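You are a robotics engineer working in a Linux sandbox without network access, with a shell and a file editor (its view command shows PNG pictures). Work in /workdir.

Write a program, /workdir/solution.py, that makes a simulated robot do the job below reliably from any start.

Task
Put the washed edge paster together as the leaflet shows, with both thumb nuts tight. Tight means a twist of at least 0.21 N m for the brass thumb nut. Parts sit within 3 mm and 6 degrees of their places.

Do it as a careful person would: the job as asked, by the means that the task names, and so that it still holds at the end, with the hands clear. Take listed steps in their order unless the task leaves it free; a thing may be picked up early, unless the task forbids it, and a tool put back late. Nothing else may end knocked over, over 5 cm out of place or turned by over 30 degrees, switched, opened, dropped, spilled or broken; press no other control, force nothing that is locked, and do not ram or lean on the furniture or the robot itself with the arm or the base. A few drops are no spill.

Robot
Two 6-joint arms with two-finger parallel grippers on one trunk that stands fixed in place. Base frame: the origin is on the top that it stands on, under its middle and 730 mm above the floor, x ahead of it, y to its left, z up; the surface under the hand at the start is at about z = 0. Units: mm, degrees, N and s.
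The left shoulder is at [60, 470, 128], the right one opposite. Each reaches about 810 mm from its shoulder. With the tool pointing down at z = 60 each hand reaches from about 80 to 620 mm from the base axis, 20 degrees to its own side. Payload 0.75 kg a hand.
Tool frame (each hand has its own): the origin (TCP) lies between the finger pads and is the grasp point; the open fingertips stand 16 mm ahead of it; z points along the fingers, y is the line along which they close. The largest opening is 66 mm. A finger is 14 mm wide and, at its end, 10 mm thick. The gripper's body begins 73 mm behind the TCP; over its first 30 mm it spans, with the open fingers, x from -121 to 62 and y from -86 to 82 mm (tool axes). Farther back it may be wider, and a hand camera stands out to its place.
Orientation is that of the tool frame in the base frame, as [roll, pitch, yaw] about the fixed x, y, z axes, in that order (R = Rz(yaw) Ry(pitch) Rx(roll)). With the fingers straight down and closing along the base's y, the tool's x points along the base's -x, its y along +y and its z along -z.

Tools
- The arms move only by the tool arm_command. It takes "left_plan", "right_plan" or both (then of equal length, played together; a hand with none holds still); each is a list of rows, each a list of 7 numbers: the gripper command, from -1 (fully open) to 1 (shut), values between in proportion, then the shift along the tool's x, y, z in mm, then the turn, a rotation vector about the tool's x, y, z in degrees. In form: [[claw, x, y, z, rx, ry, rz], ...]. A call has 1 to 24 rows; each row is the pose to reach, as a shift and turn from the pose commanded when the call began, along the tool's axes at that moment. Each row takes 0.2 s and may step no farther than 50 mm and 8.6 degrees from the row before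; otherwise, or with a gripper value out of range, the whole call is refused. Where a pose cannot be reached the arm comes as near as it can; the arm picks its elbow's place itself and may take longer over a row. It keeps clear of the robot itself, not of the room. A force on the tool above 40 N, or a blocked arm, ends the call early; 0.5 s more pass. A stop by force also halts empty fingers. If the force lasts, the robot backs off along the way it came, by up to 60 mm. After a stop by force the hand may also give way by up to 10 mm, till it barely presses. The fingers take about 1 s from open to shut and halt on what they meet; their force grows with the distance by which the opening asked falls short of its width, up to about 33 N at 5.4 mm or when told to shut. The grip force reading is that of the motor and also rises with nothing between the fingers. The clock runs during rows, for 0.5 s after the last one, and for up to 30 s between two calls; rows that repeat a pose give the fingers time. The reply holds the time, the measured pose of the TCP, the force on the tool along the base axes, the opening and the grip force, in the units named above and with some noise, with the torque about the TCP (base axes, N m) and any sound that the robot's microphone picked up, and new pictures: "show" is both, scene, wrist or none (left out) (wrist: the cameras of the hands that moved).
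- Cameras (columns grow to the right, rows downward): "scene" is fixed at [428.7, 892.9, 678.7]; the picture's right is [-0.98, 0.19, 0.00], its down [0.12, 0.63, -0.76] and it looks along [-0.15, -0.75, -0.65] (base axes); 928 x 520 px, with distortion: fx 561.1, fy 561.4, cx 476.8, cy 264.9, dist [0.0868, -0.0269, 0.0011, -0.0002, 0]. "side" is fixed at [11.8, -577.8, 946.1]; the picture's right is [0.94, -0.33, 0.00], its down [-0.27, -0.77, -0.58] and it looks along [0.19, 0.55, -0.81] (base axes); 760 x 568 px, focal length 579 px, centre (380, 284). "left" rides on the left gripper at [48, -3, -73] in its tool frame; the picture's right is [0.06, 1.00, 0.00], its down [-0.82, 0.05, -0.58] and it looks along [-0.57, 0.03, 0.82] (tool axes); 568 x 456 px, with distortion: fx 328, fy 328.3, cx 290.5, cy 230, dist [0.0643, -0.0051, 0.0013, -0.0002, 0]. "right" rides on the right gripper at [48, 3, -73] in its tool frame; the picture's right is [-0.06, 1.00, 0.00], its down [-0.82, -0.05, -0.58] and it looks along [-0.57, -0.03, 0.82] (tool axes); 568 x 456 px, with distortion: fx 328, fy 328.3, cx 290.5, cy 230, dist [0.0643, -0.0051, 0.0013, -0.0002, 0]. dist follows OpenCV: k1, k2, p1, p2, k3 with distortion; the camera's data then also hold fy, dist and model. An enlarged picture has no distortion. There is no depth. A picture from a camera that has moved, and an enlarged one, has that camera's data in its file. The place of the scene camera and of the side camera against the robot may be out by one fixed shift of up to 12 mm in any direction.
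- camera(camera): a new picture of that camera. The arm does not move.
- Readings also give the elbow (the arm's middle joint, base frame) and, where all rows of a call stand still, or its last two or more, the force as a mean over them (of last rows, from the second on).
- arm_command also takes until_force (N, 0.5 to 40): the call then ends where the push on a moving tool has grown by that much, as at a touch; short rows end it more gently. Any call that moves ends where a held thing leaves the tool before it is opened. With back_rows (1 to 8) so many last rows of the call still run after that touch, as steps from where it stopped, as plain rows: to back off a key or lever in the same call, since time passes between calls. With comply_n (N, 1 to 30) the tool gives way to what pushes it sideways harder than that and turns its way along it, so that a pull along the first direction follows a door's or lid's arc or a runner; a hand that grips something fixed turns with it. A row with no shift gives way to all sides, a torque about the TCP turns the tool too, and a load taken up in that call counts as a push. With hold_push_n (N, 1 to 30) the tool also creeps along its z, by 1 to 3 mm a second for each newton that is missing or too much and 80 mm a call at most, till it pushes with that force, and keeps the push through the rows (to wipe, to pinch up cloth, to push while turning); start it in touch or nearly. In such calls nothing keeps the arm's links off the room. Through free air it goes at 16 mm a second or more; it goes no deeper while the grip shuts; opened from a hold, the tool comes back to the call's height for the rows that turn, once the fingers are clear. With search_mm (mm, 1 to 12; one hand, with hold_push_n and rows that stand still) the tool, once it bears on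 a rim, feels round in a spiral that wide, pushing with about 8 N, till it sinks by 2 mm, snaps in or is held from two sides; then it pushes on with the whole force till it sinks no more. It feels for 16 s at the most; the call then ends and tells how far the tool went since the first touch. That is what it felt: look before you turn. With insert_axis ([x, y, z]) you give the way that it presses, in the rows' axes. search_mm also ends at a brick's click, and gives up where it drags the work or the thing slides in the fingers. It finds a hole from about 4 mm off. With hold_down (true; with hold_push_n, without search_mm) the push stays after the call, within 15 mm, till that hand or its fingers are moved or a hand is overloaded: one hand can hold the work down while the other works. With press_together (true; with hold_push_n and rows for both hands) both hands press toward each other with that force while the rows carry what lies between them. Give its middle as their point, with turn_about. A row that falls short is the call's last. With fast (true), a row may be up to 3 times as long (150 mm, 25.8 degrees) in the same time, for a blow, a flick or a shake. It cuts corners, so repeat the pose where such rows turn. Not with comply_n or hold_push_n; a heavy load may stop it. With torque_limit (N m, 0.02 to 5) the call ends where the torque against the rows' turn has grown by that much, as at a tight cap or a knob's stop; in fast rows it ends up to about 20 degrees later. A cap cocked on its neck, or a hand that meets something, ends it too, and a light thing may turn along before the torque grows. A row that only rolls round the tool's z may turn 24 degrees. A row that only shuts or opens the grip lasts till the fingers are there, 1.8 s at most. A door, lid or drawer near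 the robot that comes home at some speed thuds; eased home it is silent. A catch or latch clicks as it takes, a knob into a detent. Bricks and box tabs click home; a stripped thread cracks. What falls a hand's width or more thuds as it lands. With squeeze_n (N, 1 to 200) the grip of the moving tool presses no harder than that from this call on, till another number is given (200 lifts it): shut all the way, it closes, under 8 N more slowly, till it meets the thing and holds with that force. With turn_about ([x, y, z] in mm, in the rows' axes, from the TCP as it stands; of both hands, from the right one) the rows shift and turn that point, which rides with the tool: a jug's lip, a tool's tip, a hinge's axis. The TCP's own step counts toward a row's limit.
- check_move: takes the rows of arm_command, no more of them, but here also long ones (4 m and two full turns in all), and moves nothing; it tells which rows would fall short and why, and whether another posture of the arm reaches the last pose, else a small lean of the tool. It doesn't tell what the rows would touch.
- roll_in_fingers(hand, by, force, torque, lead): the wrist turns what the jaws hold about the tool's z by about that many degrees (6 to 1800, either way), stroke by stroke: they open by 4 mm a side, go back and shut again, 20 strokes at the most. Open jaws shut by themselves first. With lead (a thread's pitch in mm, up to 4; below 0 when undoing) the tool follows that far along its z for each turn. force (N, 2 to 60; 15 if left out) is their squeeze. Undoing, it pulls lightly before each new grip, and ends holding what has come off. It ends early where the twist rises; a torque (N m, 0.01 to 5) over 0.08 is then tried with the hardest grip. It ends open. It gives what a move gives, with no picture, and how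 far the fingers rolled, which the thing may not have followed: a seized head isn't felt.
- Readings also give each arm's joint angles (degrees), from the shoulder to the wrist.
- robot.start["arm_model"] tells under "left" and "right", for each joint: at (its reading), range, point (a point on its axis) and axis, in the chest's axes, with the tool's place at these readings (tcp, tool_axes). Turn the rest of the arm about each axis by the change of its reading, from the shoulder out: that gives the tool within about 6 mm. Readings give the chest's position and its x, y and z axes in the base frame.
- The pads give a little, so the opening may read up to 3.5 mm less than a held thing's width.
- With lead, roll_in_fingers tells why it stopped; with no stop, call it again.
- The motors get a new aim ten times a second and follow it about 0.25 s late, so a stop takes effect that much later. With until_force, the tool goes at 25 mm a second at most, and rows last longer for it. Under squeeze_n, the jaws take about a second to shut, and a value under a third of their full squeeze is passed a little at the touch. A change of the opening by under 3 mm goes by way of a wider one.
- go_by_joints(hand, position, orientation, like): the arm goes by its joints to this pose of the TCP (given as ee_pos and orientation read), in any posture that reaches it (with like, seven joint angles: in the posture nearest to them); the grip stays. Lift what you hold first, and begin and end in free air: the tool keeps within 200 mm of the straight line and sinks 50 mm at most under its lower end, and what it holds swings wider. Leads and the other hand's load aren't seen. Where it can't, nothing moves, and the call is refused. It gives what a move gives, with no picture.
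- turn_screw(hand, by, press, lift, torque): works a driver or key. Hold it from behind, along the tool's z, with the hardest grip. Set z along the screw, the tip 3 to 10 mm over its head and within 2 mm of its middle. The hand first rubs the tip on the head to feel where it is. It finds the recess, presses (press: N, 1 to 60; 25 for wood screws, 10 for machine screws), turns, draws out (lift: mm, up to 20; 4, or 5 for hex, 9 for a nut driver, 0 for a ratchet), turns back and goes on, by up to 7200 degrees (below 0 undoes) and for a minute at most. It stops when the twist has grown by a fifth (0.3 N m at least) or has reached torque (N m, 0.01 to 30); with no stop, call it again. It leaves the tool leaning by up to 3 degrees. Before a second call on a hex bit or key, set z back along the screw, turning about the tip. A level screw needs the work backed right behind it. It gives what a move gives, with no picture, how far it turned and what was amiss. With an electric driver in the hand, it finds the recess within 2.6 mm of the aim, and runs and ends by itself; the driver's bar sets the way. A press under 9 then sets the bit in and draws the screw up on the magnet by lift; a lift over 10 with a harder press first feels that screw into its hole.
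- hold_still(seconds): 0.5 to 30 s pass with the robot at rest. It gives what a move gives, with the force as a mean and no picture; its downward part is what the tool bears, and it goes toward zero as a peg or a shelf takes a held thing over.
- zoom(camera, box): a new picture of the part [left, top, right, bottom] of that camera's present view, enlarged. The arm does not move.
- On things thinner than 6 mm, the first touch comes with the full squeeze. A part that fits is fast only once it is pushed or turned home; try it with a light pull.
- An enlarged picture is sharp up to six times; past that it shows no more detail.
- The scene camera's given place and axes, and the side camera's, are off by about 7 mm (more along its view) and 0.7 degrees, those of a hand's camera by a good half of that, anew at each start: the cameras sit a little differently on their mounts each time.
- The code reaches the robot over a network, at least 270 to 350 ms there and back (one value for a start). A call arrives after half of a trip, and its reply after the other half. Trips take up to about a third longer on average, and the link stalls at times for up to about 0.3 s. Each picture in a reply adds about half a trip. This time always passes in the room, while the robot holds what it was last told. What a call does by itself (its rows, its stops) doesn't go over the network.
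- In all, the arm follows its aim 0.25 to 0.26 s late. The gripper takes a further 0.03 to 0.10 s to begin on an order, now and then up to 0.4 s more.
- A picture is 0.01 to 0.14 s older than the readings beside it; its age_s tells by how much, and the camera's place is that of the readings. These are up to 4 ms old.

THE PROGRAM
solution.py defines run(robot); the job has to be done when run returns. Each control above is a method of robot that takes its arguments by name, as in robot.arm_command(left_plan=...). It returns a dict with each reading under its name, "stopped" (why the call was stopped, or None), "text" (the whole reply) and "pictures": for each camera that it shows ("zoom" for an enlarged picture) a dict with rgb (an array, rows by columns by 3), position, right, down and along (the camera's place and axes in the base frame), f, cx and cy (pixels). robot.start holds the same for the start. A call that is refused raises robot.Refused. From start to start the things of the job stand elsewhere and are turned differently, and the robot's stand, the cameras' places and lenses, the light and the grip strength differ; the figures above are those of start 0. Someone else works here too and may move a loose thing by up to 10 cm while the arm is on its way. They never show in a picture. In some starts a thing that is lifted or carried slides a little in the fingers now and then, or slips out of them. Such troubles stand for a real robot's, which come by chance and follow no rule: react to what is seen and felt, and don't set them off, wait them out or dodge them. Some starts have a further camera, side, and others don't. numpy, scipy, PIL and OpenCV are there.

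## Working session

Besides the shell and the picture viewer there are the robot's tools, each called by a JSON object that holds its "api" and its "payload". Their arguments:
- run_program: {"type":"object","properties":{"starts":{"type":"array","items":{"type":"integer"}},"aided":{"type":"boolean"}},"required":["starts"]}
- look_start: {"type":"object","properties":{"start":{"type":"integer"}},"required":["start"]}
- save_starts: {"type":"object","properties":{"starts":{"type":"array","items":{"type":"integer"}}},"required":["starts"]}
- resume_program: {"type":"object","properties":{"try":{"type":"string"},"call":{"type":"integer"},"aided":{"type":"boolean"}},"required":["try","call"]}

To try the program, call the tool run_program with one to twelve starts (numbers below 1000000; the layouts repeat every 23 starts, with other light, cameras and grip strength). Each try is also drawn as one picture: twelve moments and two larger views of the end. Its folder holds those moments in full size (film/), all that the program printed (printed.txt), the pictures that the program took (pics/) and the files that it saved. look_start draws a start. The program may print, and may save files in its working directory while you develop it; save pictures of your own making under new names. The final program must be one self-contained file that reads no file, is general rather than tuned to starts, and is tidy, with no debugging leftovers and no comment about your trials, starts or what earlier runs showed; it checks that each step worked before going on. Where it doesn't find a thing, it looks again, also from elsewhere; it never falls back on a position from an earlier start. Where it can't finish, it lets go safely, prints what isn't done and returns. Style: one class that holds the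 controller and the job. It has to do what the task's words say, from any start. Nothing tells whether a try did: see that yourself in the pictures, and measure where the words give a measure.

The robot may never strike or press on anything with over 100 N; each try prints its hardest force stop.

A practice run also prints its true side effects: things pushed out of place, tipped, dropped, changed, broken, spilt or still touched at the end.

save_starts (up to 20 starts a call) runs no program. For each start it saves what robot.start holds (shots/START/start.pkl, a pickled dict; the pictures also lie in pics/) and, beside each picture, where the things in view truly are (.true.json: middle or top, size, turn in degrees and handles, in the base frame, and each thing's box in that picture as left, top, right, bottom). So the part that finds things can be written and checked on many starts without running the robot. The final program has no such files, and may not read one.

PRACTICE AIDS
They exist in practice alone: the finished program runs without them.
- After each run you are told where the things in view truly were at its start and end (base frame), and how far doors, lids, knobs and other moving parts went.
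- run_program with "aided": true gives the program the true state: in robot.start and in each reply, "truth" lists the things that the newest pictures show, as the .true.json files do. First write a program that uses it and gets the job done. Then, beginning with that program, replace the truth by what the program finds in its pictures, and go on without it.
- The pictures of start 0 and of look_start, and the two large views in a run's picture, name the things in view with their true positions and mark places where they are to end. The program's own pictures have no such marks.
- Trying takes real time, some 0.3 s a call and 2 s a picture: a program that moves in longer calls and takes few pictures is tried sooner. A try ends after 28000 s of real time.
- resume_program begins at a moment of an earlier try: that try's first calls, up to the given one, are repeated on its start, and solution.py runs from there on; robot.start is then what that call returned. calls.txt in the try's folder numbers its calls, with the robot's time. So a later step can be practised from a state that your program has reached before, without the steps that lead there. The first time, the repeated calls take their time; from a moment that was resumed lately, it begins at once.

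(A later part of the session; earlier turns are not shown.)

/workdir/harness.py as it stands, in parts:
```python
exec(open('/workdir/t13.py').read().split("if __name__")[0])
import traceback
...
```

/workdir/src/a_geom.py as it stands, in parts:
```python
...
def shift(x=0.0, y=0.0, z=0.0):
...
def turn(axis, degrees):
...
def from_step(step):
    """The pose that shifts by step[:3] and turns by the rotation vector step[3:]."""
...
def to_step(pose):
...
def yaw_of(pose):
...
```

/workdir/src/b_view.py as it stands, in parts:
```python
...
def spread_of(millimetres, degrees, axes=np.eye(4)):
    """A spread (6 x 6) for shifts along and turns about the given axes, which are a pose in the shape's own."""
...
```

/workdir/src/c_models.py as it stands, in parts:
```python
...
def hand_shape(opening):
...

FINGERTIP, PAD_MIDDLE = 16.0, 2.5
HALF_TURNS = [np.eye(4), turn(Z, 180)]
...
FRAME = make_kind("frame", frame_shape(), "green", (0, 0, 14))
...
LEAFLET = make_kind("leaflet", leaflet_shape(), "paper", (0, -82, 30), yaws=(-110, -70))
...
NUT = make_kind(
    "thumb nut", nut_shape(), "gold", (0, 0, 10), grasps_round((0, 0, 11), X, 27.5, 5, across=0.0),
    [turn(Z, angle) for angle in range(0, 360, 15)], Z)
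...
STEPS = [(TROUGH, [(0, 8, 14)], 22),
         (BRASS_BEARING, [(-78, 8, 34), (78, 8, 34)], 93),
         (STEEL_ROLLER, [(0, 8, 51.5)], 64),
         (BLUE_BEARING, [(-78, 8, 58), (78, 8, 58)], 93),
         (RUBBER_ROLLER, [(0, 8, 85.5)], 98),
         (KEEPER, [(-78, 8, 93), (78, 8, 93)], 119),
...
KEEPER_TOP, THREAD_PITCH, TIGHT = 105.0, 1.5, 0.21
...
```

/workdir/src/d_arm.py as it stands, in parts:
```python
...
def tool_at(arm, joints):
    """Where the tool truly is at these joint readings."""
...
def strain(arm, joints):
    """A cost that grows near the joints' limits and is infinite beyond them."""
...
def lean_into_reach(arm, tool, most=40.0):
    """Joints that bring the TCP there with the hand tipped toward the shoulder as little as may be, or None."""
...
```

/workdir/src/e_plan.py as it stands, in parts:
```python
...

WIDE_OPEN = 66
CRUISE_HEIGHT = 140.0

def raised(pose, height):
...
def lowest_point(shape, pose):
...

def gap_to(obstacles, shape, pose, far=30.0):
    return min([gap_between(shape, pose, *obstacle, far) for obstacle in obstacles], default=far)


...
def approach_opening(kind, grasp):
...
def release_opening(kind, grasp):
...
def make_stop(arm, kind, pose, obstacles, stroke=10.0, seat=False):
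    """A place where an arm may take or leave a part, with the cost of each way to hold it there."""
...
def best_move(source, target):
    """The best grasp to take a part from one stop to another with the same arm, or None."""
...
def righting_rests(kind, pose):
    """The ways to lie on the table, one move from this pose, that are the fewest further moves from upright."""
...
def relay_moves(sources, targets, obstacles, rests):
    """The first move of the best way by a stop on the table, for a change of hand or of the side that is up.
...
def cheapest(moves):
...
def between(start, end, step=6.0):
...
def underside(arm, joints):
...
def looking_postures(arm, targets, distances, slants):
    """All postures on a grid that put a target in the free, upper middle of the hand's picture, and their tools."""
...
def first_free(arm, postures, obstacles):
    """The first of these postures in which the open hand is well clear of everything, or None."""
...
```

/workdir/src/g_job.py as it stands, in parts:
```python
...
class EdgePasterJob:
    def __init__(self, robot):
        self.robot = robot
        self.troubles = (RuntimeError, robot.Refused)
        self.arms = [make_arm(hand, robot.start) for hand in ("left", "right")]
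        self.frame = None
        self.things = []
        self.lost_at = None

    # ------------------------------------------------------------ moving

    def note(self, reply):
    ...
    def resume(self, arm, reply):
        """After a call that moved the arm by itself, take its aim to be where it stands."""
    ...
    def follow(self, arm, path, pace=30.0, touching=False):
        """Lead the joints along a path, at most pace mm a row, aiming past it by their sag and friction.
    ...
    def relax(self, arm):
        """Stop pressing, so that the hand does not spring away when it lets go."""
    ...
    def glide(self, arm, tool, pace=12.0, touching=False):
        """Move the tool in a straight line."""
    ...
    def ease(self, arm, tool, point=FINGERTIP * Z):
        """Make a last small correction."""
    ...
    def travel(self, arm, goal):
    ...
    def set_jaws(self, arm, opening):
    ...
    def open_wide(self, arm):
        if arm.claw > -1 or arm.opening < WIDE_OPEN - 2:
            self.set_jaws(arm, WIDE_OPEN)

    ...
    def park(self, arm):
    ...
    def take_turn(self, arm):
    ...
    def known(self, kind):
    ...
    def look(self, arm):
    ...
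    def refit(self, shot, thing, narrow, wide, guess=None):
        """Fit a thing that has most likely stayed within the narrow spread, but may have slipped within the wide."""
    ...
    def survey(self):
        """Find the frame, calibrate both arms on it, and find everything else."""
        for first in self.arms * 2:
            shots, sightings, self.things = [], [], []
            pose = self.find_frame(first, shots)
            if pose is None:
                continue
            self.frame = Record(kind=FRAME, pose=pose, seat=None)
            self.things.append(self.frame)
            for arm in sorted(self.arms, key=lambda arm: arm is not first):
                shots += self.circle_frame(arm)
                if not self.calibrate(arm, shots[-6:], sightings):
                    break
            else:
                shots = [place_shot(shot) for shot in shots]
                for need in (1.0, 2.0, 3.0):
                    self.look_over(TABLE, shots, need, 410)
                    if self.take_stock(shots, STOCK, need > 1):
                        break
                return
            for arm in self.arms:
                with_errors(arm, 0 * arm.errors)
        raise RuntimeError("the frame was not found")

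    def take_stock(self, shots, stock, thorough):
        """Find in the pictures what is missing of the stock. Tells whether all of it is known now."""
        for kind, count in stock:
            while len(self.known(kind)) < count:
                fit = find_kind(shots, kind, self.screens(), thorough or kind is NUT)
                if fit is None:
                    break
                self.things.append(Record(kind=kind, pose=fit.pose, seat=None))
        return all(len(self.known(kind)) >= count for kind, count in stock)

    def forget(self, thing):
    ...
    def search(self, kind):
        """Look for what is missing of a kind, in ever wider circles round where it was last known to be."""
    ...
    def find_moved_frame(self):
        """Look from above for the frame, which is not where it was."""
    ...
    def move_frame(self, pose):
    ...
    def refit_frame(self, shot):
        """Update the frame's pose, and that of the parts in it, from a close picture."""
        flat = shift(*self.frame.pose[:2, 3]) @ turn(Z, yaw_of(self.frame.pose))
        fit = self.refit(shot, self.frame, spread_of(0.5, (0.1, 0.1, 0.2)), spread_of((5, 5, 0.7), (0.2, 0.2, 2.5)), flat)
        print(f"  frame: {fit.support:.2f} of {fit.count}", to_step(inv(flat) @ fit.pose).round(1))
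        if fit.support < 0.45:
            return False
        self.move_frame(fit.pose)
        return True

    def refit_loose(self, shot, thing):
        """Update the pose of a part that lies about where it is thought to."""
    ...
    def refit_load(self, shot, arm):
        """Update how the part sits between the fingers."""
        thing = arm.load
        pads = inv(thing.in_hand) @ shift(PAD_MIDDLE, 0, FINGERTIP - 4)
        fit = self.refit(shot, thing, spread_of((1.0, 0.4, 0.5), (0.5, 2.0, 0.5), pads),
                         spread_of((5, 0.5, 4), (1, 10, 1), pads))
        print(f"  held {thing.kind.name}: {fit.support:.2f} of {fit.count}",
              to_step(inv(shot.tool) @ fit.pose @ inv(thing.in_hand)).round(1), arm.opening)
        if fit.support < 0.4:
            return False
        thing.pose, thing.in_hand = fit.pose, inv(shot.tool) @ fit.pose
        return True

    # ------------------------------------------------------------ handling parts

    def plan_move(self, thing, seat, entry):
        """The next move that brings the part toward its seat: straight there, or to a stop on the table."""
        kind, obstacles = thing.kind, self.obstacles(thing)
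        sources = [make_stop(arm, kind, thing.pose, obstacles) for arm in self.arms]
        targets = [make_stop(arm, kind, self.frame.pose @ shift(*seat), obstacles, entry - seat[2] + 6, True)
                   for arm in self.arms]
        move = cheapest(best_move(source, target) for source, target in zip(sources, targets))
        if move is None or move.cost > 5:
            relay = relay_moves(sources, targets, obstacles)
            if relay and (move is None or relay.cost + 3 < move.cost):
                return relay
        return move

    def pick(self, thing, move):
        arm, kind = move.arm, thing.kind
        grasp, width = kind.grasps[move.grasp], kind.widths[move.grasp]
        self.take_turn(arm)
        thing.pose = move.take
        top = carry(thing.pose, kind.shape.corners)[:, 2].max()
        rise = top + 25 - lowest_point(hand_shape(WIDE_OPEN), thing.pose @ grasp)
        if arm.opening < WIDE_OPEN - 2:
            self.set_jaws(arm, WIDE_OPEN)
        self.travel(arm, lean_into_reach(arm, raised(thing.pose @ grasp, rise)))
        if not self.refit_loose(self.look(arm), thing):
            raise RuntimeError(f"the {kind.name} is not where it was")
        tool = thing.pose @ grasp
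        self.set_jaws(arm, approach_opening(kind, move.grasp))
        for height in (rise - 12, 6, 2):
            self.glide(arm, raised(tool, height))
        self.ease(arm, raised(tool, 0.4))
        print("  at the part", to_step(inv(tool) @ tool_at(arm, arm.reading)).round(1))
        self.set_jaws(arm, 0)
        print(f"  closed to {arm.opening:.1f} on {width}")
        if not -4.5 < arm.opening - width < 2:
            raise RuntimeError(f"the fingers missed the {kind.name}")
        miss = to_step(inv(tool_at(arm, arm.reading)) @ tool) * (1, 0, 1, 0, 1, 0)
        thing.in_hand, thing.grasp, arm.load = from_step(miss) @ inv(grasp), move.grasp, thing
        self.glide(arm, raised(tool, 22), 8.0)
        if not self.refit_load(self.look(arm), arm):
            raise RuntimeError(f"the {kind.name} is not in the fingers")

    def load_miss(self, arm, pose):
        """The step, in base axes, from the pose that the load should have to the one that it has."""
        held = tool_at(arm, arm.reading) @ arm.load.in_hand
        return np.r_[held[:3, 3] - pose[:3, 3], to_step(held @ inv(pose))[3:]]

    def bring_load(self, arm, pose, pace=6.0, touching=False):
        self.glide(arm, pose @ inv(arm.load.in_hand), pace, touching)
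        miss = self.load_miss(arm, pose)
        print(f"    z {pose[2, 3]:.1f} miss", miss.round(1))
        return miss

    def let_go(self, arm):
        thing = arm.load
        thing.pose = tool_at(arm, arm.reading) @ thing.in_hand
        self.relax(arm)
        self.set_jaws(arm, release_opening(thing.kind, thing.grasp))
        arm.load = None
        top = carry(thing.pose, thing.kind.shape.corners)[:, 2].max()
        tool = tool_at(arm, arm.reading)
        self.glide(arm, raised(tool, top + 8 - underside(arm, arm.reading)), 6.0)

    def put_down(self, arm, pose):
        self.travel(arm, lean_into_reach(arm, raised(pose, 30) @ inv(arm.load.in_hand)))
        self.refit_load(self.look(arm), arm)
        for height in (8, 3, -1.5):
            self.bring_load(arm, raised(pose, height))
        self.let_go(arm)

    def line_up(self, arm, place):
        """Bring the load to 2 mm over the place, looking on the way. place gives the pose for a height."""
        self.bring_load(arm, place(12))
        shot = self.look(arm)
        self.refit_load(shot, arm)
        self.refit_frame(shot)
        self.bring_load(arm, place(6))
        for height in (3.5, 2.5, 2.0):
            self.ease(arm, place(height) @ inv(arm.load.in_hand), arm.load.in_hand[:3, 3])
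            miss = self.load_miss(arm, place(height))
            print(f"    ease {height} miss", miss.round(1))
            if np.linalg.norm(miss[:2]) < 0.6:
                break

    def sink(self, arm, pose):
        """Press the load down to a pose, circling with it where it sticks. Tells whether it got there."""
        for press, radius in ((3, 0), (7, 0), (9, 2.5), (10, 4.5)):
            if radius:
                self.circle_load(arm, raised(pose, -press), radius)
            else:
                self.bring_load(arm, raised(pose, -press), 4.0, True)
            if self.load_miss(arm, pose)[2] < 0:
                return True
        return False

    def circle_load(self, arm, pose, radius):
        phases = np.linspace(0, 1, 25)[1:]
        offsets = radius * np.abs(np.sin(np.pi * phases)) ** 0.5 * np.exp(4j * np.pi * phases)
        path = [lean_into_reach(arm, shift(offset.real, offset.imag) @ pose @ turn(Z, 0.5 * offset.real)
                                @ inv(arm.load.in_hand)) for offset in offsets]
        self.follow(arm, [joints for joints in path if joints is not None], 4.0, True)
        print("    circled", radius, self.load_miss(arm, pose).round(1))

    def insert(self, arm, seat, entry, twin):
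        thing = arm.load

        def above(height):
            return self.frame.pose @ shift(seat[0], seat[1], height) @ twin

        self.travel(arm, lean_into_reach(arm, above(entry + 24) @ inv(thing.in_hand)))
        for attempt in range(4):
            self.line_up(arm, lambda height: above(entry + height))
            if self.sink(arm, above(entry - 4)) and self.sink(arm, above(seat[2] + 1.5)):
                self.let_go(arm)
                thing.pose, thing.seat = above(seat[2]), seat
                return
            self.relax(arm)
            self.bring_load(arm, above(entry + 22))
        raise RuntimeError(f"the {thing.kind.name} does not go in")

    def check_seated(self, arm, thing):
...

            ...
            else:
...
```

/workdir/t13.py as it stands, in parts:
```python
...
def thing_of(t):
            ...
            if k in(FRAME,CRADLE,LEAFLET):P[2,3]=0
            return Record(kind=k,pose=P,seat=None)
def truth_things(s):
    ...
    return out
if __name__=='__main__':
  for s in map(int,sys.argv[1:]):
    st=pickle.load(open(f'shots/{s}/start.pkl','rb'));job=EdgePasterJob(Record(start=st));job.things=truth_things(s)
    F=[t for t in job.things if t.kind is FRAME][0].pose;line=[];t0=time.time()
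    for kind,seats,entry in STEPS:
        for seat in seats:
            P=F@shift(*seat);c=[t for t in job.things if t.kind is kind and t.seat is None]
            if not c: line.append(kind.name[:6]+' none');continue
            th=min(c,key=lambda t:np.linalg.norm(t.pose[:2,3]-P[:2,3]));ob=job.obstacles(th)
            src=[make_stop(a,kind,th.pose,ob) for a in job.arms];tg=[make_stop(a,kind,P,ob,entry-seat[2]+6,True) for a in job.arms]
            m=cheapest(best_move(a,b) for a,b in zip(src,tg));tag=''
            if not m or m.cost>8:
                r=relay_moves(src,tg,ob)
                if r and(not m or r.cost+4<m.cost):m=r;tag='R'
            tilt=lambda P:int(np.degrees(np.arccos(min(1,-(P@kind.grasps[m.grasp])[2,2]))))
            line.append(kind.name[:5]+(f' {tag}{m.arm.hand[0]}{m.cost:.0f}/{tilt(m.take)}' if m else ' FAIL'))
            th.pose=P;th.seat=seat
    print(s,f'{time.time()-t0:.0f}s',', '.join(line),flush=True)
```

```bash
cd /workdir; cat > ed.py <<'E'
def edit(f,*pairs):
    s=open('/workdir/src/'+f).read()
    for a,b in pairs:
        assert s.count(a)==1,(f,a,s.count(a))
        s=s.replace(a,b)
    open('/workdir/src/'+f,'w').write(s)
def cut(f,a,b,new):
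    s=open('/workdir/src/'+f).read();i=s.index(a);j=s.index(b,i) if b else len(s)
    open('/workdir/src/'+f,'w').write(s[:i]+new+s[j:])
E
python3 - <<'E'
from ed import *
cut('g_job.py','    # ------------------------------------------------------------ handling parts',None,'''    # ------------------------------------------------------------ handling parts

    def stops_for(self, thing, seat, entry):
        kind, obstacles = thing.kind, self.obstacles(thing)
        place, stroke = self.frame.pose @ shift(*seat), entry - seat[2] + 6
        return ([make_stop(arm, kind, thing.pose, obstacles) for arm in self.arms],
                [make_stop(arm, kind, place, obstacles, stroke, True) for arm in self.arms])

    def plan_move(self, things, seats, entry):
        """Pair the loose parts with the free seats. Gives a part, its seat and the next move that brings it nearer."""
        pairs = {}
        for (i, thing), (j, seat) in itertools.product(enumerate(things), enumerate(seats)):
            sources, targets = self.stops_for(thing, seat, entry)
            move = cheapest(best_move(source, target) for source, target in zip(sources, targets))
            pairs[i, j] = Record(thing=thing, seat=seat, sources=sources, targets=targets, move=move,
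                                 cost=min(move.cost, 12.0) if move else 12.0)
        pair = pairs[min(pairs, key=lambda key: 1.01 * pairs[key].cost + sum(
            other.cost for (i, j), other in pairs.items() if i != key[0] and j != key[1]))]
        kind, obstacles, move = pair.thing.kind, self.obstacles(pair.thing), pair.move
        if pair.cost > 5:
            relay = relay_moves(pair.sources, pair.targets, obstacles, kind.rests)
            if relay and (move is None or relay.cost + 3 < move.cost):
                move = relay
        move = move or relay_moves(pair.sources, [], obstacles, righting_rests(kind, pair.thing.pose))
        if move is None:
            self.forget(pair.thing)
            raise RuntimeError(f"no hand can take the {kind.name} to its place")
        print(f"{kind.name}: {move.arm.hand} hand, cost {move.cost:.1f}, to the {'frame' if move.target.seat else 'table'}")
        return pair.thing, pair.seat, move

    def holds(self, arm, thing):
        return -4.5 < arm.opening - thing.kind.widths[thing.grasp] < 2.5

    def grip(self, arm, thing, opening):
        """Come down on a part from just above it, and shut the fingers on it."""
        grasp = thing.kind.grasps[thing.grasp]
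        tool = thing.pose @ grasp
        self.set_jaws(arm, opening)
        for height in (max(tool_at(arm, arm.reading)[2, 3] - tool[2, 3] - 12, 12), 6, 2):
            self.glide(arm, raised(tool, height))
        self.ease(arm, raised(tool, 0.4))
        print("  at the part", to_step(inv(tool) @ tool_at(arm, arm.reading)).round(1))
        self.set_jaws(arm, 0)
        print(f"  closed to {arm.opening:.1f} on {thing.kind.widths[thing.grasp]}")
        if not self.holds(arm, thing):
            self.set_jaws(arm, opening)
            self.forget(thing)
            raise RuntimeError(f"the fingers missed the {thing.kind.name}")
        miss = to_step(inv(tool_at(arm, arm.reading)) @ tool) * (1, 0, 1, 0, 1, 0)
        thing.in_hand, arm.load = from_step(miss) @ inv(grasp), thing

    def pick(self, thing, move):
        arm, kind = move.arm, thing.kind
        thing.pose, thing.grasp = move.take, move.grasp
        tool = thing.pose @ kind.grasps[move.grasp]
        rise = highest_point(kind.shape, thing.pose) + 25 - lowest_point(hand_shape(WIDE_OPEN), tool)
        self.take_turn(arm)
        self.open_wide(arm)
        self.travel(arm, lean_into_reach(arm, raised(tool, rise)))
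        if not self.refit_loose(self.look(arm), thing):
            self.forget(thing)
            raise RuntimeError(f"the {kind.name} is not where it was")
        self.grip(arm, thing, approach_opening(kind, move.grasp))
        thing.origin = thing.pose
        self.bring_load(arm, raised(thing.pose, 22), 8.0)
        self.refit_load(self.look(arm), arm)

    def load_miss(self, arm, pose):
        """The step, in base axes, from the pose that the load should have to the one that it has."""
        held = tool_at(arm, arm.reading) @ arm.load.in_hand
        return np.r_[held[:3, 3] - pose[:3, 3], to_step(held @ inv(pose))[3:]]

    def bring_load(self, arm, pose, pace=6.0, touching=False):
        self.glide(arm, pose @ inv(arm.load.in_hand), pace, touching)
        print(f"    z {pose[2, 3]:.1f} miss", self.load_miss(arm, pose).round(1))

    def let_go(self, arm):
        thing = arm.load
        thing.pose = tool_at(arm, arm.reading) @ thing.in_hand
        self.relax(arm)
        self.set_jaws(arm, release_opening(thing.kind, thing.grasp))
        arm.load = None
        rise = highest_point(thing.kind.shape, thing.pose) + 8 - underside(arm, arm.reading)
        self.glide(arm, raised(tool_at(arm, arm.reading), rise), 6.0)

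    def put_down(self, arm, pose):
        thing = arm.load
        self.travel(arm, lean_into_reach(arm, raised(pose, 30) @ inv(thing.in_hand)))
        self.refit_load(self.look(arm), arm)
        for height in (8, 3, -1.5):
            self.bring_load(arm, raised(pose, height))
        self.let_go(arm)
        thing.pose, thing.seat = shift(*(thing.pose - pose)[:2, 3]) @ pose, None

    def line_up(self, arm, place):
        """Bring the load to 2 mm over the place, looking on the way. place gives the pose for a height."""
        self.bring_load(arm, place(12), 12.0)
        shot = self.look(arm)
        self.refit_load(shot, arm)
        self.refit_frame(shot)
        self.bring_load(arm, place(6))
        for height in (3.5, 2.5, 2.0):
            self.ease(arm, place(height) @ inv(arm.load.in_hand), arm.load.in_hand[:3, 3])
            miss = self.load_miss(arm, place(height))
            print(f"    ease {height} miss", miss.round(1))
            if np.linalg.norm(miss[:2]) < 0.6:
                break

    def sink(self, arm, pose):
        """Press the load down to a pose, circling with it where it sticks. Tells whether it got there."""
        for press, radius in ((3, 0), (7, 0), (9, 2.5), (10, 4.5)):
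            if radius:
                self.circle_load(arm, raised(pose, -press), radius)
            else:
                self.bring_load(arm, raised(pose, -press), 4.0, True)
            if self.load_miss(arm, pose)[2] < 0:
                return True
        return False

    def circle_load(self, arm, pose, radius):
        phases = np.linspace(0, 1, 25)[1:]
        offsets = radius * np.abs(np.sin(np.pi * phases)) ** 0.5 * np.exp(4j * np.pi * phases)
        path = [lean_into_reach(arm, shift(offset.real, offset.imag) @ pose @ turn(Z, 0.5 * offset.real)
                                @ inv(arm.load.in_hand)) for offset in offsets]
        self.follow(arm, [joints for joints in path if joints is not None], 4.0, True)
        print("    circled", radius, self.load_miss(arm, pose).round(1))

    def seat_pose(self, seat, twin, height=None):
        return self.frame.pose @ shift(seat[0], seat[1], seat[2] if height is None else height) @ twin

    def insert(self, arm, seat, twin, entry):
        """Carry the load over its seat, see that the frame is still there, and set the load in."""
        thing = arm.load
        above = functools.partial(self.seat_pose, seat, twin)
        clear = 130 - lowest_point(thing.kind.shape, twin)
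        self.travel(arm, lean_into_reach(arm, above(max(entry + 24, clear)) @ inv(thing.in_hand)))
        if clear > entry + 24:
            shot = self.look(arm)
            self.refit_load(shot, arm)
            self.refit_frame(shot)
            self.bring_load(arm, above(entry + 24), 20.0)
        for _ in range(3):
            self.line_up(arm, lambda height: above(entry + height))
            if self.sink(arm, above(entry - 4)) and self.sink(arm, above(seat[2] + 1.5)):
                self.let_go(arm)
                thing.pose, thing.seat, thing.twin, thing.arm = above(), seat, twin, arm
                return
            self.relax(arm)
            self.bring_load(arm, above(entry + 22))
        self.frame_in_doubt = True
        raise RuntimeError(f"the {thing.kind.name} does not go in")

    def measure_seated(self, thing, arm, spread):
        """Fit a part that has been set into the frame: from above it and, if that shows too little, from aside."""
        self.take_turn(arm)
        self.rise(arm)
        self.open_wide(arm)
        for attempt in range(3):
            if attempt:
                postures = looking_postures(arm, [thing.pose[:3, 3]], (200, 250), (20, 35))[0]
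                change = np.abs(postures - arm.reading).max(axis=1)
                self.travel(arm, first_free(arm, postures[np.argsort(np.abs(change - 80))], self.obstacles()))
            shot = self.look(arm)
            self.refit_frame(shot)
            fit = self.refit(shot, thing, spread, 3.5 * spread)
            print(f"  seated {thing.kind.name}: {fit.support:.2f} of {fit.count}",
                  to_step(inv(thing.pose) @ fit.pose).round(1))
            if fit.support > 0.4 and fit.count > 40:
                return fit.pose
        self.forget(thing)
        raise RuntimeError(f"the {thing.kind.name} is not in its place")

    def check_seated(self, thing, entry):
        """See that a part sits in its place. If it does not, take it up and set it in again."""
        arm, kind = thing.arm, thing.kind
        thing.pose = self.measure_seated(thing, arm, spread_of((1, 1, 1.5), (1.5, 1.5, 1.5)))
        off = to_step(inv(self.seat_pose(thing.seat, thing.twin)) @ thing.pose)
        if np.linalg.norm(off[:3]) < 2.4 and np.linalg.norm(off[3:]) < 4.5:
            thing.pose, thing.done = self.seat_pose(thing.seat, thing.twin), True
            return
        print(f"The {kind.name} does not sit right.")
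        tool = thing.pose @ kind.grasps[thing.grasp]
        self.set_jaws(arm, release_opening(kind, thing.grasp) + 3)
        self.travel(arm, lean_into_reach(arm, raised(tool, 128 - lowest_point(hand_shape(WIDE_OPEN), tool))))
        self.grip(arm, thing, release_opening(kind, thing.grasp) + 3)
        self.bring_load(arm, raised(thing.pose, entry + 15 - thing.seat[2]))
        self.insert(arm, thing.seat, thing.twin, entry)

    # ------------------------------------------------------------ the nuts

    def roll(self, arm, degrees, step, **limit):
        """Turn the wrist alone, by at most 24 steps. Gives the twist that then opposes tightening."""
        count = min(int(abs(degrees) / step) + 1, 24)
        degrees = float(np.clip(degrees, -count * step, count * step))
        rows = [[arm.claw, 0, 0, 0, 0, 0, degrees * (k + 1) / count] for k in range(count)]
        reply = self.note(self.robot.arm_command(**{arm.hand + "_plan": rows}, show="none", **limit))
        arm.aim, arm.intent = arm.aim + degrees * np.eye(6)[5], arm.reading
        if reply["stopped"]:
            print("    ", reply["stopped"])
            self.resume(arm, reply)
        return Record(stopped=reply["stopped"],
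                      twist=-tool_at(arm, arm.reading)[:3, 2] @ reply[arm.hand + "_wrist_torque"])

    def nut_grip(self, nut, foot):
        return self.frame.pose @ shift(nut.seat[0], nut.seat[1], foot + 6.5 + FINGERTIP) @ DOWN

    def plan_strokes(self, nut):
        """The arm that best reaches a nut from above, and the widest span through which its wrist can turn there."""
        options = []
        for arm in self.arms:
            tool = self.nut_grip(nut, nut.seat[2])
            postures = [lean_into_reach(arm, tool @ turn(Z, half), 9.0) for half in (0, 180)]
            for joints in [joints for joints in postures if joints is not None][:1]:
                spans = [[]]
                for wrist in range(-160, 161, 10):
                    pose = tool_at(arm, np.r_[joints[:5], wrist])
                    if gap_to(self.obstacles(nut), hand_shape(NUT_OPENING), pose, 10.0) > 6:
                        spans[-1].append(wrist)
                    else:
                        spans.append([])
                span = max(spans, key=len)
                if len(span) > 8:
                    cost = strain(arm, np.r_[joints[:5], 0]) + 20 / len(span) + 500 * (1 + pose[2, 2])
                    options.append(Record(arm=arm, cost=cost, first=span[0], last=span[-1],
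                                          start=np.r_[joints[:5], span[0]]))
        if not options:
            raise RuntimeError("no hand can turn the thumb nut")
        return cheapest(options)

    def centre_on_nut(self, arm, nut, foot, heights):
        """Bring the open fingers round the nut, by way of these heights over it, without turning the wrist."""
        for height in heights:
            tool, now = raised(self.nut_grip(nut, foot), height), tool_at(arm, arm.reading)
            tool = tool @ turn(Z, yaw_of(inv(tool) @ now))
            miss = (now - tool)[:3, 3]
            print("    at the nut", miss.round(1))
            if np.linalg.norm(miss) > 5:
                self.glide(arm, tool, 6.0)
            elif np.linalg.norm(miss[:2]) > 1.0 or abs(miss[2]) > 1.5:
                self.ease(arm, tool)

    def pull_tight(self, arm, idle, last):
        """Turn on in small steps. Gives the highest twist, beyond that of the idle wrist, that the nut has taken."""
        twists = []
        while arm.aim[5] < last + 3 and len(twists) < 24:
            twists.append(self.roll(arm, 2.5, 24).twist - idle)
            if min(twists[-2:]) > 1.4 * TIGHT or twists[-1] > 2 * TIGHT or (len(twists) > 5 and max(twists) < 0.08):
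                break
        print("    twists", np.round(twists, 2))
        return max(twists, default=0.0)

    def screw_down(self, nut):
        """Run a nut down its stud, stroke by stroke, until it is tight, and see that it sits on the keeper plate."""
        strokes = self.plan_strokes(nut)
        arm, foot = strokes.arm, nut.pose[2, 3]
        self.take_turn(arm)
        self.open_wide(arm)
        self.travel(arm, lean_into_reach(arm, raised(tool_at(arm, strokes.start), 30)))
        self.refit_frame(self.look(arm))
        self.set_jaws(arm, NUT_OPENING)
        self.centre_on_nut(arm, nut, foot, (12, 5, 1))
        idle, turned, twists = [0.05], 0.0, [0.0]
        while max(twists) < 1.4 * TIGHT and sum(twist > 1.15 * TIGHT for twist in twists) < 2 and turned < 8 * 360:
            self.roll(arm, strokes.first - arm.aim[5], 23)
            self.centre_on_nut(arm, nut, foot, (0, 0))
            self.set_jaws(arm, 0)
            if not self.holds(arm, nut):
                break
            start, felt = arm.reading[5], Record(stopped=None)
            while arm.aim[5] < strokes.last - 1 and not felt.stopped:
                felt = self.roll(arm, strokes.last - arm.aim[5], 20 if foot > KEEPER_TOP + 2.5 else 8, torque_limit=0.14)
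                print(f"    wrist {arm.reading[5]:.0f} twist {felt.twist:.2f} foot {foot:.1f}")
                if not felt.stopped and felt.twist < 0.15:
                    idle.append(felt.twist)
            if felt.stopped:
                twists.append(self.pull_tight(arm, np.median(idle), strokes.last))
            turned += max(arm.reading[5] - start, 120)
            foot = max(foot - THREAD_PITCH * (arm.reading[5] - start) / 360, KEEPER_TOP)
            self.relax(arm)
            self.set_jaws(arm, NUT_OPENING)
        self.set_jaws(arm, NUT_OPENING)
        self.glide(arm, raised(tool_at(arm, arm.reading), 20), 6.0)
        nut.pose = self.seat_pose(nut.seat, nut.twin, foot)
        foot = self.measure_seated(nut, arm, spread_of((0.3, 0.3, 1.5), 0.5))[2, 3] - self.frame.pose[2, 3]
        nut.pose = self.seat_pose(nut.seat, nut.twin, np.clip(foot, KEEPER_TOP, nut.seat[2]))
        if max(twists) < 1.15 * TIGHT or foot > KEEPER_TOP + 2.5:
            raise RuntimeError("the thumb nut is not tight yet")
        nut.tight = True

    # ------------------------------------------------------------ the job

    def recover(self):
        """After any trouble: both hands empty and above the things, and the frame's place known."""
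        for arm in self.arms:
            thing = arm.load
            if thing:
                self.relax(arm)
                if not self.holds(arm, thing) or self.load_in_doubt:
                    self.drop_load(arm)
            elif arm.claw == 1:
                self.set_jaws(arm, arm.opening + 10)
            self.rise(arm)
        if self.frame_in_doubt:
            self.find_moved_frame()
            self.frame_in_doubt = False
        for arm in self.arms:
            if arm.load:
                self.put_down(arm, arm.load.origin)

    def drop_load(self, arm):
        thing, arm.load, self.load_in_doubt = arm.load, None, False
        thing.pose = tool_at(arm, arm.reading) @ thing.in_hand
        self.forget(thing)

    def advance(self, kind, seats, entry):
        """Do the next thing that a step of the leaflet needs. Tells whether the step is complete."""
        for thing in self.known(kind):
            if thing.seat and not thing.done:
                self.check_seated(thing, entry)
                return False
            if thing.seat and kind is NUT and not thing.tight:
                self.screw_down(thing)
                return False
        seats = [seat for seat in seats if all(thing.seat != seat for thing in self.known(kind))]
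        if not seats:
            return True
        if all(thing.seat for thing in self.known(kind)):
            self.search(kind)
        things = [thing for thing in self.known(kind) if not thing.seat]
        if not things:
            raise RuntimeError(f"the {kind.name} was not found")
        thing, seat, move = self.plan_move(things, seats, entry)
        twin = inv(self.frame.pose @ shift(*seat)) @ move.leave
        self.pick(thing, move)
        if move.target.seat:
            self.insert(move.arm, seat, twin, entry)
        else:
            self.put_down(move.arm, move.leave)
        return False

    def persist(self, action, tries):
        """Repeat an action until it says that it is complete, recovering from troubles in between."""
        troubled = False
        for _ in range(tries):
            try:
                if troubled:
                    self.recover()
                troubled = False
                if action():
                    return True
            except self.troubles as trouble:
                print(f"Trouble: {trouble}.")
                troubled = True
        return False

    def withdraw(self):
        self.recover()
        for arm in self.arms:
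            self.open_wide(arm)
            self.park(arm)
        return True

    def run(self):
        steps = list(STEPS)
        if self.persist(self.survey, 2):
            while steps and self.persist(functools.partial(self.advance, *steps[0]), 8 + 8 * len(steps[0][1])):
                steps.pop(0)
        self.persist(self.withdraw, 3)
        if steps:
            print("Not done:", ", ".join(kind.name for kind, _, _ in steps))
        else:
            print("The edge paster is put together, and both thumb nuts are tight.")


def run(robot):
    EdgePasterJob(robot).run()
''')
edit('g_job.py',
('''        self.lost_at = None
''','''        self.lost_at = None
        self.frame_in_doubt = self.load_in_doubt = False
'''),
('''                        break
                return
''','''                        break
                return True
'''),
('Record(kind=FRAME, pose=pose, seat=None)','make_thing(FRAME, pose)'),('Record(kind=kind, pose=fit.pose, seat=None)','make_thing(kind, fit.pose)'),
('''        if fit.support < 0.45:
            return False
        self.move_frame(fit.pose)
        return True
''','''        if fit.count < 40:
            return
        if fit.support < 0.42:
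            self.frame_in_doubt = True
            raise RuntimeError("the frame is not where it was")
        self.move_frame(fit.pose)
'''),
('''        if fit.support < 0.4:
            return False
        thing.pose, thing.in_hand = fit.pose, inv(shot.tool) @ fit.pose
        return True
''','''        if not self.holds(arm, thing) or fit.support < 0.3:
            raise RuntimeError(f"the {thing.kind.name} is not in the fingers as it should be")
        thing.pose, thing.in_hand = fit.pose, inv(shot.tool) @ fit.pose
'''),
('''        if arm.claw > -1 or arm.opening < WIDE_OPEN - 2:''','''        if not arm.load and (arm.claw > -1 or arm.opening < WIDE_OPEN - 2):'''),
(" or self.load_in_doubt:",":"),("self.frame_in_doubt = self.load_in_doubt = False","self.frame_in_doubt = False"),("thing, arm.load, self.load_in_doubt = arm.load, None, False","thing, arm.load = arm.load, None"),
)
edit('e_plan.py',('''def gap_to(''','''def highest_point(shape, pose):
    return (shape.corners @ pose[2, :3]).max() + pose[2, 3]


def gap_to('''),('WIDE_OPEN = 66\n','WIDE_OPEN, NUT_OPENING = 66, 42\n'))
edit('c_models.py',('''FINGERTIP, PAD_MIDDLE =''','''def make_thing(kind, pose):
    """One thing on the table. seat is its place in the frame once it is there; done, that it was seen to sit right."""
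    return Record(kind=kind, pose=pose, seat=None, done=False, tight=False)


FINGERTIP, PAD_MIDDLE ='''))
E
python3 - <<'E'
s=open('/workdir/t13.py').read()
s=s.replace("return Record(kind=k,pose=P,seat=None)","return make_thing(k,P)")
s=s[:s.index("if __name__")]+'''if __name__=='__main__':
  import io,contextlib
  for s in map(int,sys.argv[1:]):
    st=pickle.load(open(f'shots/{s}/start.pkl','rb'));job=EdgePasterJob(Record(start=st,Refused=KeyError));job.things=truth_things(s)
    if not job.known(LEAFLET):job.things.append(make_thing(LEAFLET,shift(600,0,0)@turn(Z,-90)))
    job.frame=job.known(FRAME)[0];line=[];t0=time.time()
    for kind,seats,entry in STEPS:
        seats=list(seats)
        for k in range(6):
            c=[t for t in job.known(kind) if t.seat is None]
            if not c or not seats:break
            try:
                with contextlib.redirect_stdout(io.StringIO()): th,seat,m=job.plan_move(c,seats,entry)
            except RuntimeError: line.append(kind.name[:5]+' FAIL');break
            tilt=lambda P:int(np.degrees(np.arccos(min(1,-(P@kind.grasps[m.grasp])[2,2]))))
            line.append(kind.name[:3]+f' {"" if m.target.seat else "R"}{m.arm.hand[0]}{m.cost:.0f}/{tilt(m.take)}')
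            th.pose=m.leave
            if m.target.seat:
                th.seat=seat;seats.remove(seat)
                if kind is NUT:
                    try:k=job.plan_strokes(th);line[-1]+=f'[{k.arm.hand[0]}{k.last-k.first} e{k.start[2]:.0f}]'
                    except RuntimeError:line[-1]+='[FAIL]'
    print(s,f'{time.time()-t0:.0f}s',', '.join(line),flush=True)
'''
open('/workdir/t13.py','w').write(s)
E
export OMP_NUM_THREADS=1 OPENBLAS_NUM_THREADS=1; timeout 570 python3 t13.py 0 2 4 6 8 10 12 14 16 18 20 22 > /tmp/a 2>&1 & timeout 570 python3 t13.py 1 3 5 7 9 11 13 15 17 19 21 > /tmp/b 2>&1; wait; cat /tmp/a /tmp/b
```

```text
0 28s tro l1/0, bra l1/0, bra l1/0, ste Rr2/0, ste l1/5, blu l0/0, blu l2/0, rubbe FAIL, kee l1/0, kee r2/20, thu r1/10[l320 e87], thu r2/20[l320 e49], fee l0/0, wip l0/0
2 34s tro l0/0, bra l0/0, bra l3/20, ste r2/13, blu r0/0, blu l2/0, rub r1/10, kee r1/0, kee l4/20, thu r0/0[r320 e62], thu r2/30[l320 e83], fee l0/0, wip Rl0/0, wip Rl0/0, wip Rl0/0, wip Rl0/0, wip Rl0/0, wip Rl0/0
4 39s tro l1/0, bra l1/0, bra Rl8/0, bra r3/19, ste r1/0, blu l0/10, blu l3/20, rub r1/10, kee r2/0, kee r2/0, thu r1/0[r320 e85], thu r1/10[r320 e74], fee l2/19, wip Rl0/0, wip Rl0/0, wip Rl0/0, wip Rl0/0, wip Rl0/0, wip Rl0/0
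6 44s tro l1/10, bra l0/0, bra Rl1/0, bra r1/0, ste r1/0, blu l0/0, blu Rl4/9, blu r2/0, rub r0/0, kee r1/0, kee r3/10, thu r0/0[r320 e83], thu r1/9[l320 e54], fee l1/0, wip Rl0/0, wip Rl0/0, wip Rl0/0, wip Rl0/0, wip Rl0/0, wip Rl0/0
8 17s tro l2/19, bra l1/9, bra r2/20, ste r1/3, blu r2/10, blu l5/30, rub r0/0, kee r1/0, kee r1/10, thu r0/0[r320 e94], thu r1/9[r320 e52], fee l4/30, wip Rl29/26, wiper FAIL
10 48s tro l1/10, bra l1/0, bra Rl5/0, bra r1/0, ste r1/0, blu l0/0, blu r2/0, rub r0/0, kee r1/0, keepe FAIL, thu r0/0[r320 e95], thu r1/9[l320 e56], fee l1/10, wip Rl0/0, wip Rl0/0, wip Rl0/0, wip Rl0/0, wip Rl0/0, wip Rl0/0
12 37s tro r0/0, bra r2/20, bra r3/30, ste r1/0, blu l2/30, blu l4/30, rub r1/10, kee r1/0, keepe FAIL, thu r0/0[r320 e98], thu r1/9[r320 e112], fee Rl2/9, fee r0/0, wip Rl0/0, wip Rl0/0, wip Rl0/0, wip Rl0/0, wip Rl0/0, wip Rl0/0
14 23s tro l1/10, bra l1/0, bra Rl1/0, bra r1/0, ste r1/0, blu r0/0, blu l2/0, rubbe FAIL, kee r1/0, kee l2/10, thu r0/0[r320 e69], thu r2/19[l320 e59], fee l4/30, wip r0/0
16 32s tro l0/0, bra l0/0, bra l2/9, ste r1/3, blu l0/0, blu l3/20, rub r1/10, kee r1/0, kee Rr3/9, kee l1/9, thu l0/0[l320 e79], thu r1/9[r320 e61], fee l0/0, wip Rl1/0, wip Rl0/0, wip Rl0/0, wip Rl0/0, wip Rl0/0, wip Rl0/0
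18 31s tro r1/0, bra l2/19, bra l3/30, ste r1/0, blu l1/19, blu l4/30, rub r0/0, kee r1/0, kee r2/10, thu r0/0[r320 e89], thu r1/9[r320 e58], fee l4/30, wip Rl1/0, wip Rl0/0, wip Rl0/0, wip Rl0/0, wip Rl0/0, wip Rl0/0
20 32s tro r1/0, bra l1/0, bra l2/0, ste r1/3, blu l0/0, blu l2/10, rub r1/10, kee r1/0, kee r2/9, thu r0/0[r320 e77], thu r2/9[l320 e42], fee l0/0, wip Rl1/0, wip Rl1/0, wip Rl1/0, wip Rl1/0, wip Rl1/0, wip Rl1/0
22 24s tro r2/20, bra l0/0, bra l2/10, ste r1/0, blu l0/0, blu l3/19, rub r1/10, kee l1/0, kee r1/0, thu l0/10[l320 e82], thu r1/9[r320 e65], fee l0/0, wip Rl0/0, wip Rl0/0, wip Rl0/0, wip Rl0/0, wip Rl0/0, wip Rl0/0
1 37s tro l0/0, bra l0/0, bra l1/9, ste r1/0, blu l0/0, blu l2/10, rub r0/0, kee r1/0, kee r3/10, thu r0/0[r320 e77], thu r0/10[r320 e45], fee l0/0, wip Rl1/0, wip Rl1/0, wip Rl1/0, wip Rl1/0, wip Rl1/0, wip Rl1/0
3 36s tro r0/0, bra r1/10, bra l3/19, ste r1/3, blu r0/0, blu r2/10, rub r0/0, kee r1/0, kee r4/9, thu r1/9[r320 e91], thu r1/9[r320 e51], fee Rl1/0, fee r0/0, wip Rl0/0, wip Rl0/0, wip Rl0/0, wip Rl0/0, wip Rl0/0, wip Rl0/0
5 32s tro l1/10, bra l1/0, bra Rl1/0, bra r1/0, ste r1/0, blu l1/9, blu r2/10, rub r0/0, kee r1/0, kee r2/0, thu r0/0[r320 e87], thu r1/9[l320 e47], fee l2/10, wip Rr0/0, wip Rr0/0, wip Rr0/0, wip Rr0/0, wip Rr0/0, wip Rr0/0
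7 30s tro l0/0, bra l0/0, bra r1/9, ste r1/3, blu l0/0, blu l3/10, rub r2/10, kee r1/0, kee l3/20, thu r0/0[r320 e67], thu r2/20[l320 e88], fee l0/0, wip Rl0/0, wip Rl0/0, wip Rl0/0, wip Rl0/0, wip Rl0/0, wip Rl0/0
9 39s tro l2/19, bra l1/10, bra Rl2/10, bra r0/0, ste r1/0, blu l1/9, blu r2/10, rub r2/10, kee r1/0, kee r1/0, thu r0/0[r320 e90], thu r1/9[r320 e49], fee r3/30, wip Rl0/0, wip Rl0/0, wip Rl0/0, wip Rl0/0, wip Rl0/0, wip Rl0/0
11 28s tro l1/0, bra l1/0, bra l2/19, ste r1/0, blu l0/0, blu l3/19, rub r1/10, kee l1/0, kee r3/20, thu r0/9[l320 e70], thu r2/19[l320 e24], fee l1/10, wip Rl1/0, wip Rl0/0, wip Rl0/0, wip Rl0/0, wip Rl0/0, wip Rl0/0
13 32s tro l1/0, bra l1/0, bra l6/40, steel FAIL, blu l0/0, blu l3/30, rub r1/0, kee r1/0, kee l1/0, thu l1/9[l320 e55], thu r1/10[r320 e79], fee l0/0, wip Rl0/0, wip Rl0/0, wip Rl0/0, wip Rl0/0, wip Rl0/0, wip Rl0/0
15 38s tro l1/0, bra l1/0, bra l2/20, ste r1/0, blu l1/0, blu r2/10, rub r1/0, kee r1/0, kee Rr2/0, kee l1/0, thu l0/10[l320 e47], thu r0/0[r320 e77], fee l0/0, wip Rl1/0, wip Rl0/0, wip Rl0/0, wip Rl0/0, wip Rl0/0, wip Rl0/0
17 38s tro l0/0, bra l1/0, bra l2/9, ste r1/3, blu l0/0, blu r2/10, rub r1/0, kee r1/0, kee r1/0, thu r0/0[r320 e80], thu r0/0[l240 e71], fee l1/10, wip Rl0/0, wip Rl0/0, wip Rl0/0, wip Rl0/0, wip Rl0/0, wip Rl0/0
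19 27s tro r1/10, bra l1/9, bra l2/20, ste r1/0, blu l1/10, blu r2/0, rub r2/10, kee r1/0, kee r2/0, thu r0/0[r320 e79], thu r1/9[r320 e54], fee l2/19, wip Rr0/0, wip Rr0/0, wip Rr0/0, wip Rr0/0, wip Rr0/0, wip Rr0/0
21 28s tro l0/0, bra l0/0, bra r1/10, ste r1/3, blu l2/10, blu l2/9, rub r0/0, kee r1/0, kee r2/10, thu r0/0[r320 e89], thu r1/9[l320 e92], fee l0/0, wip Rl0/0, wip Rl0/0, wip Rl0/0, wip Rl0/0, wip Rl0/0, wip Rl0/0
```

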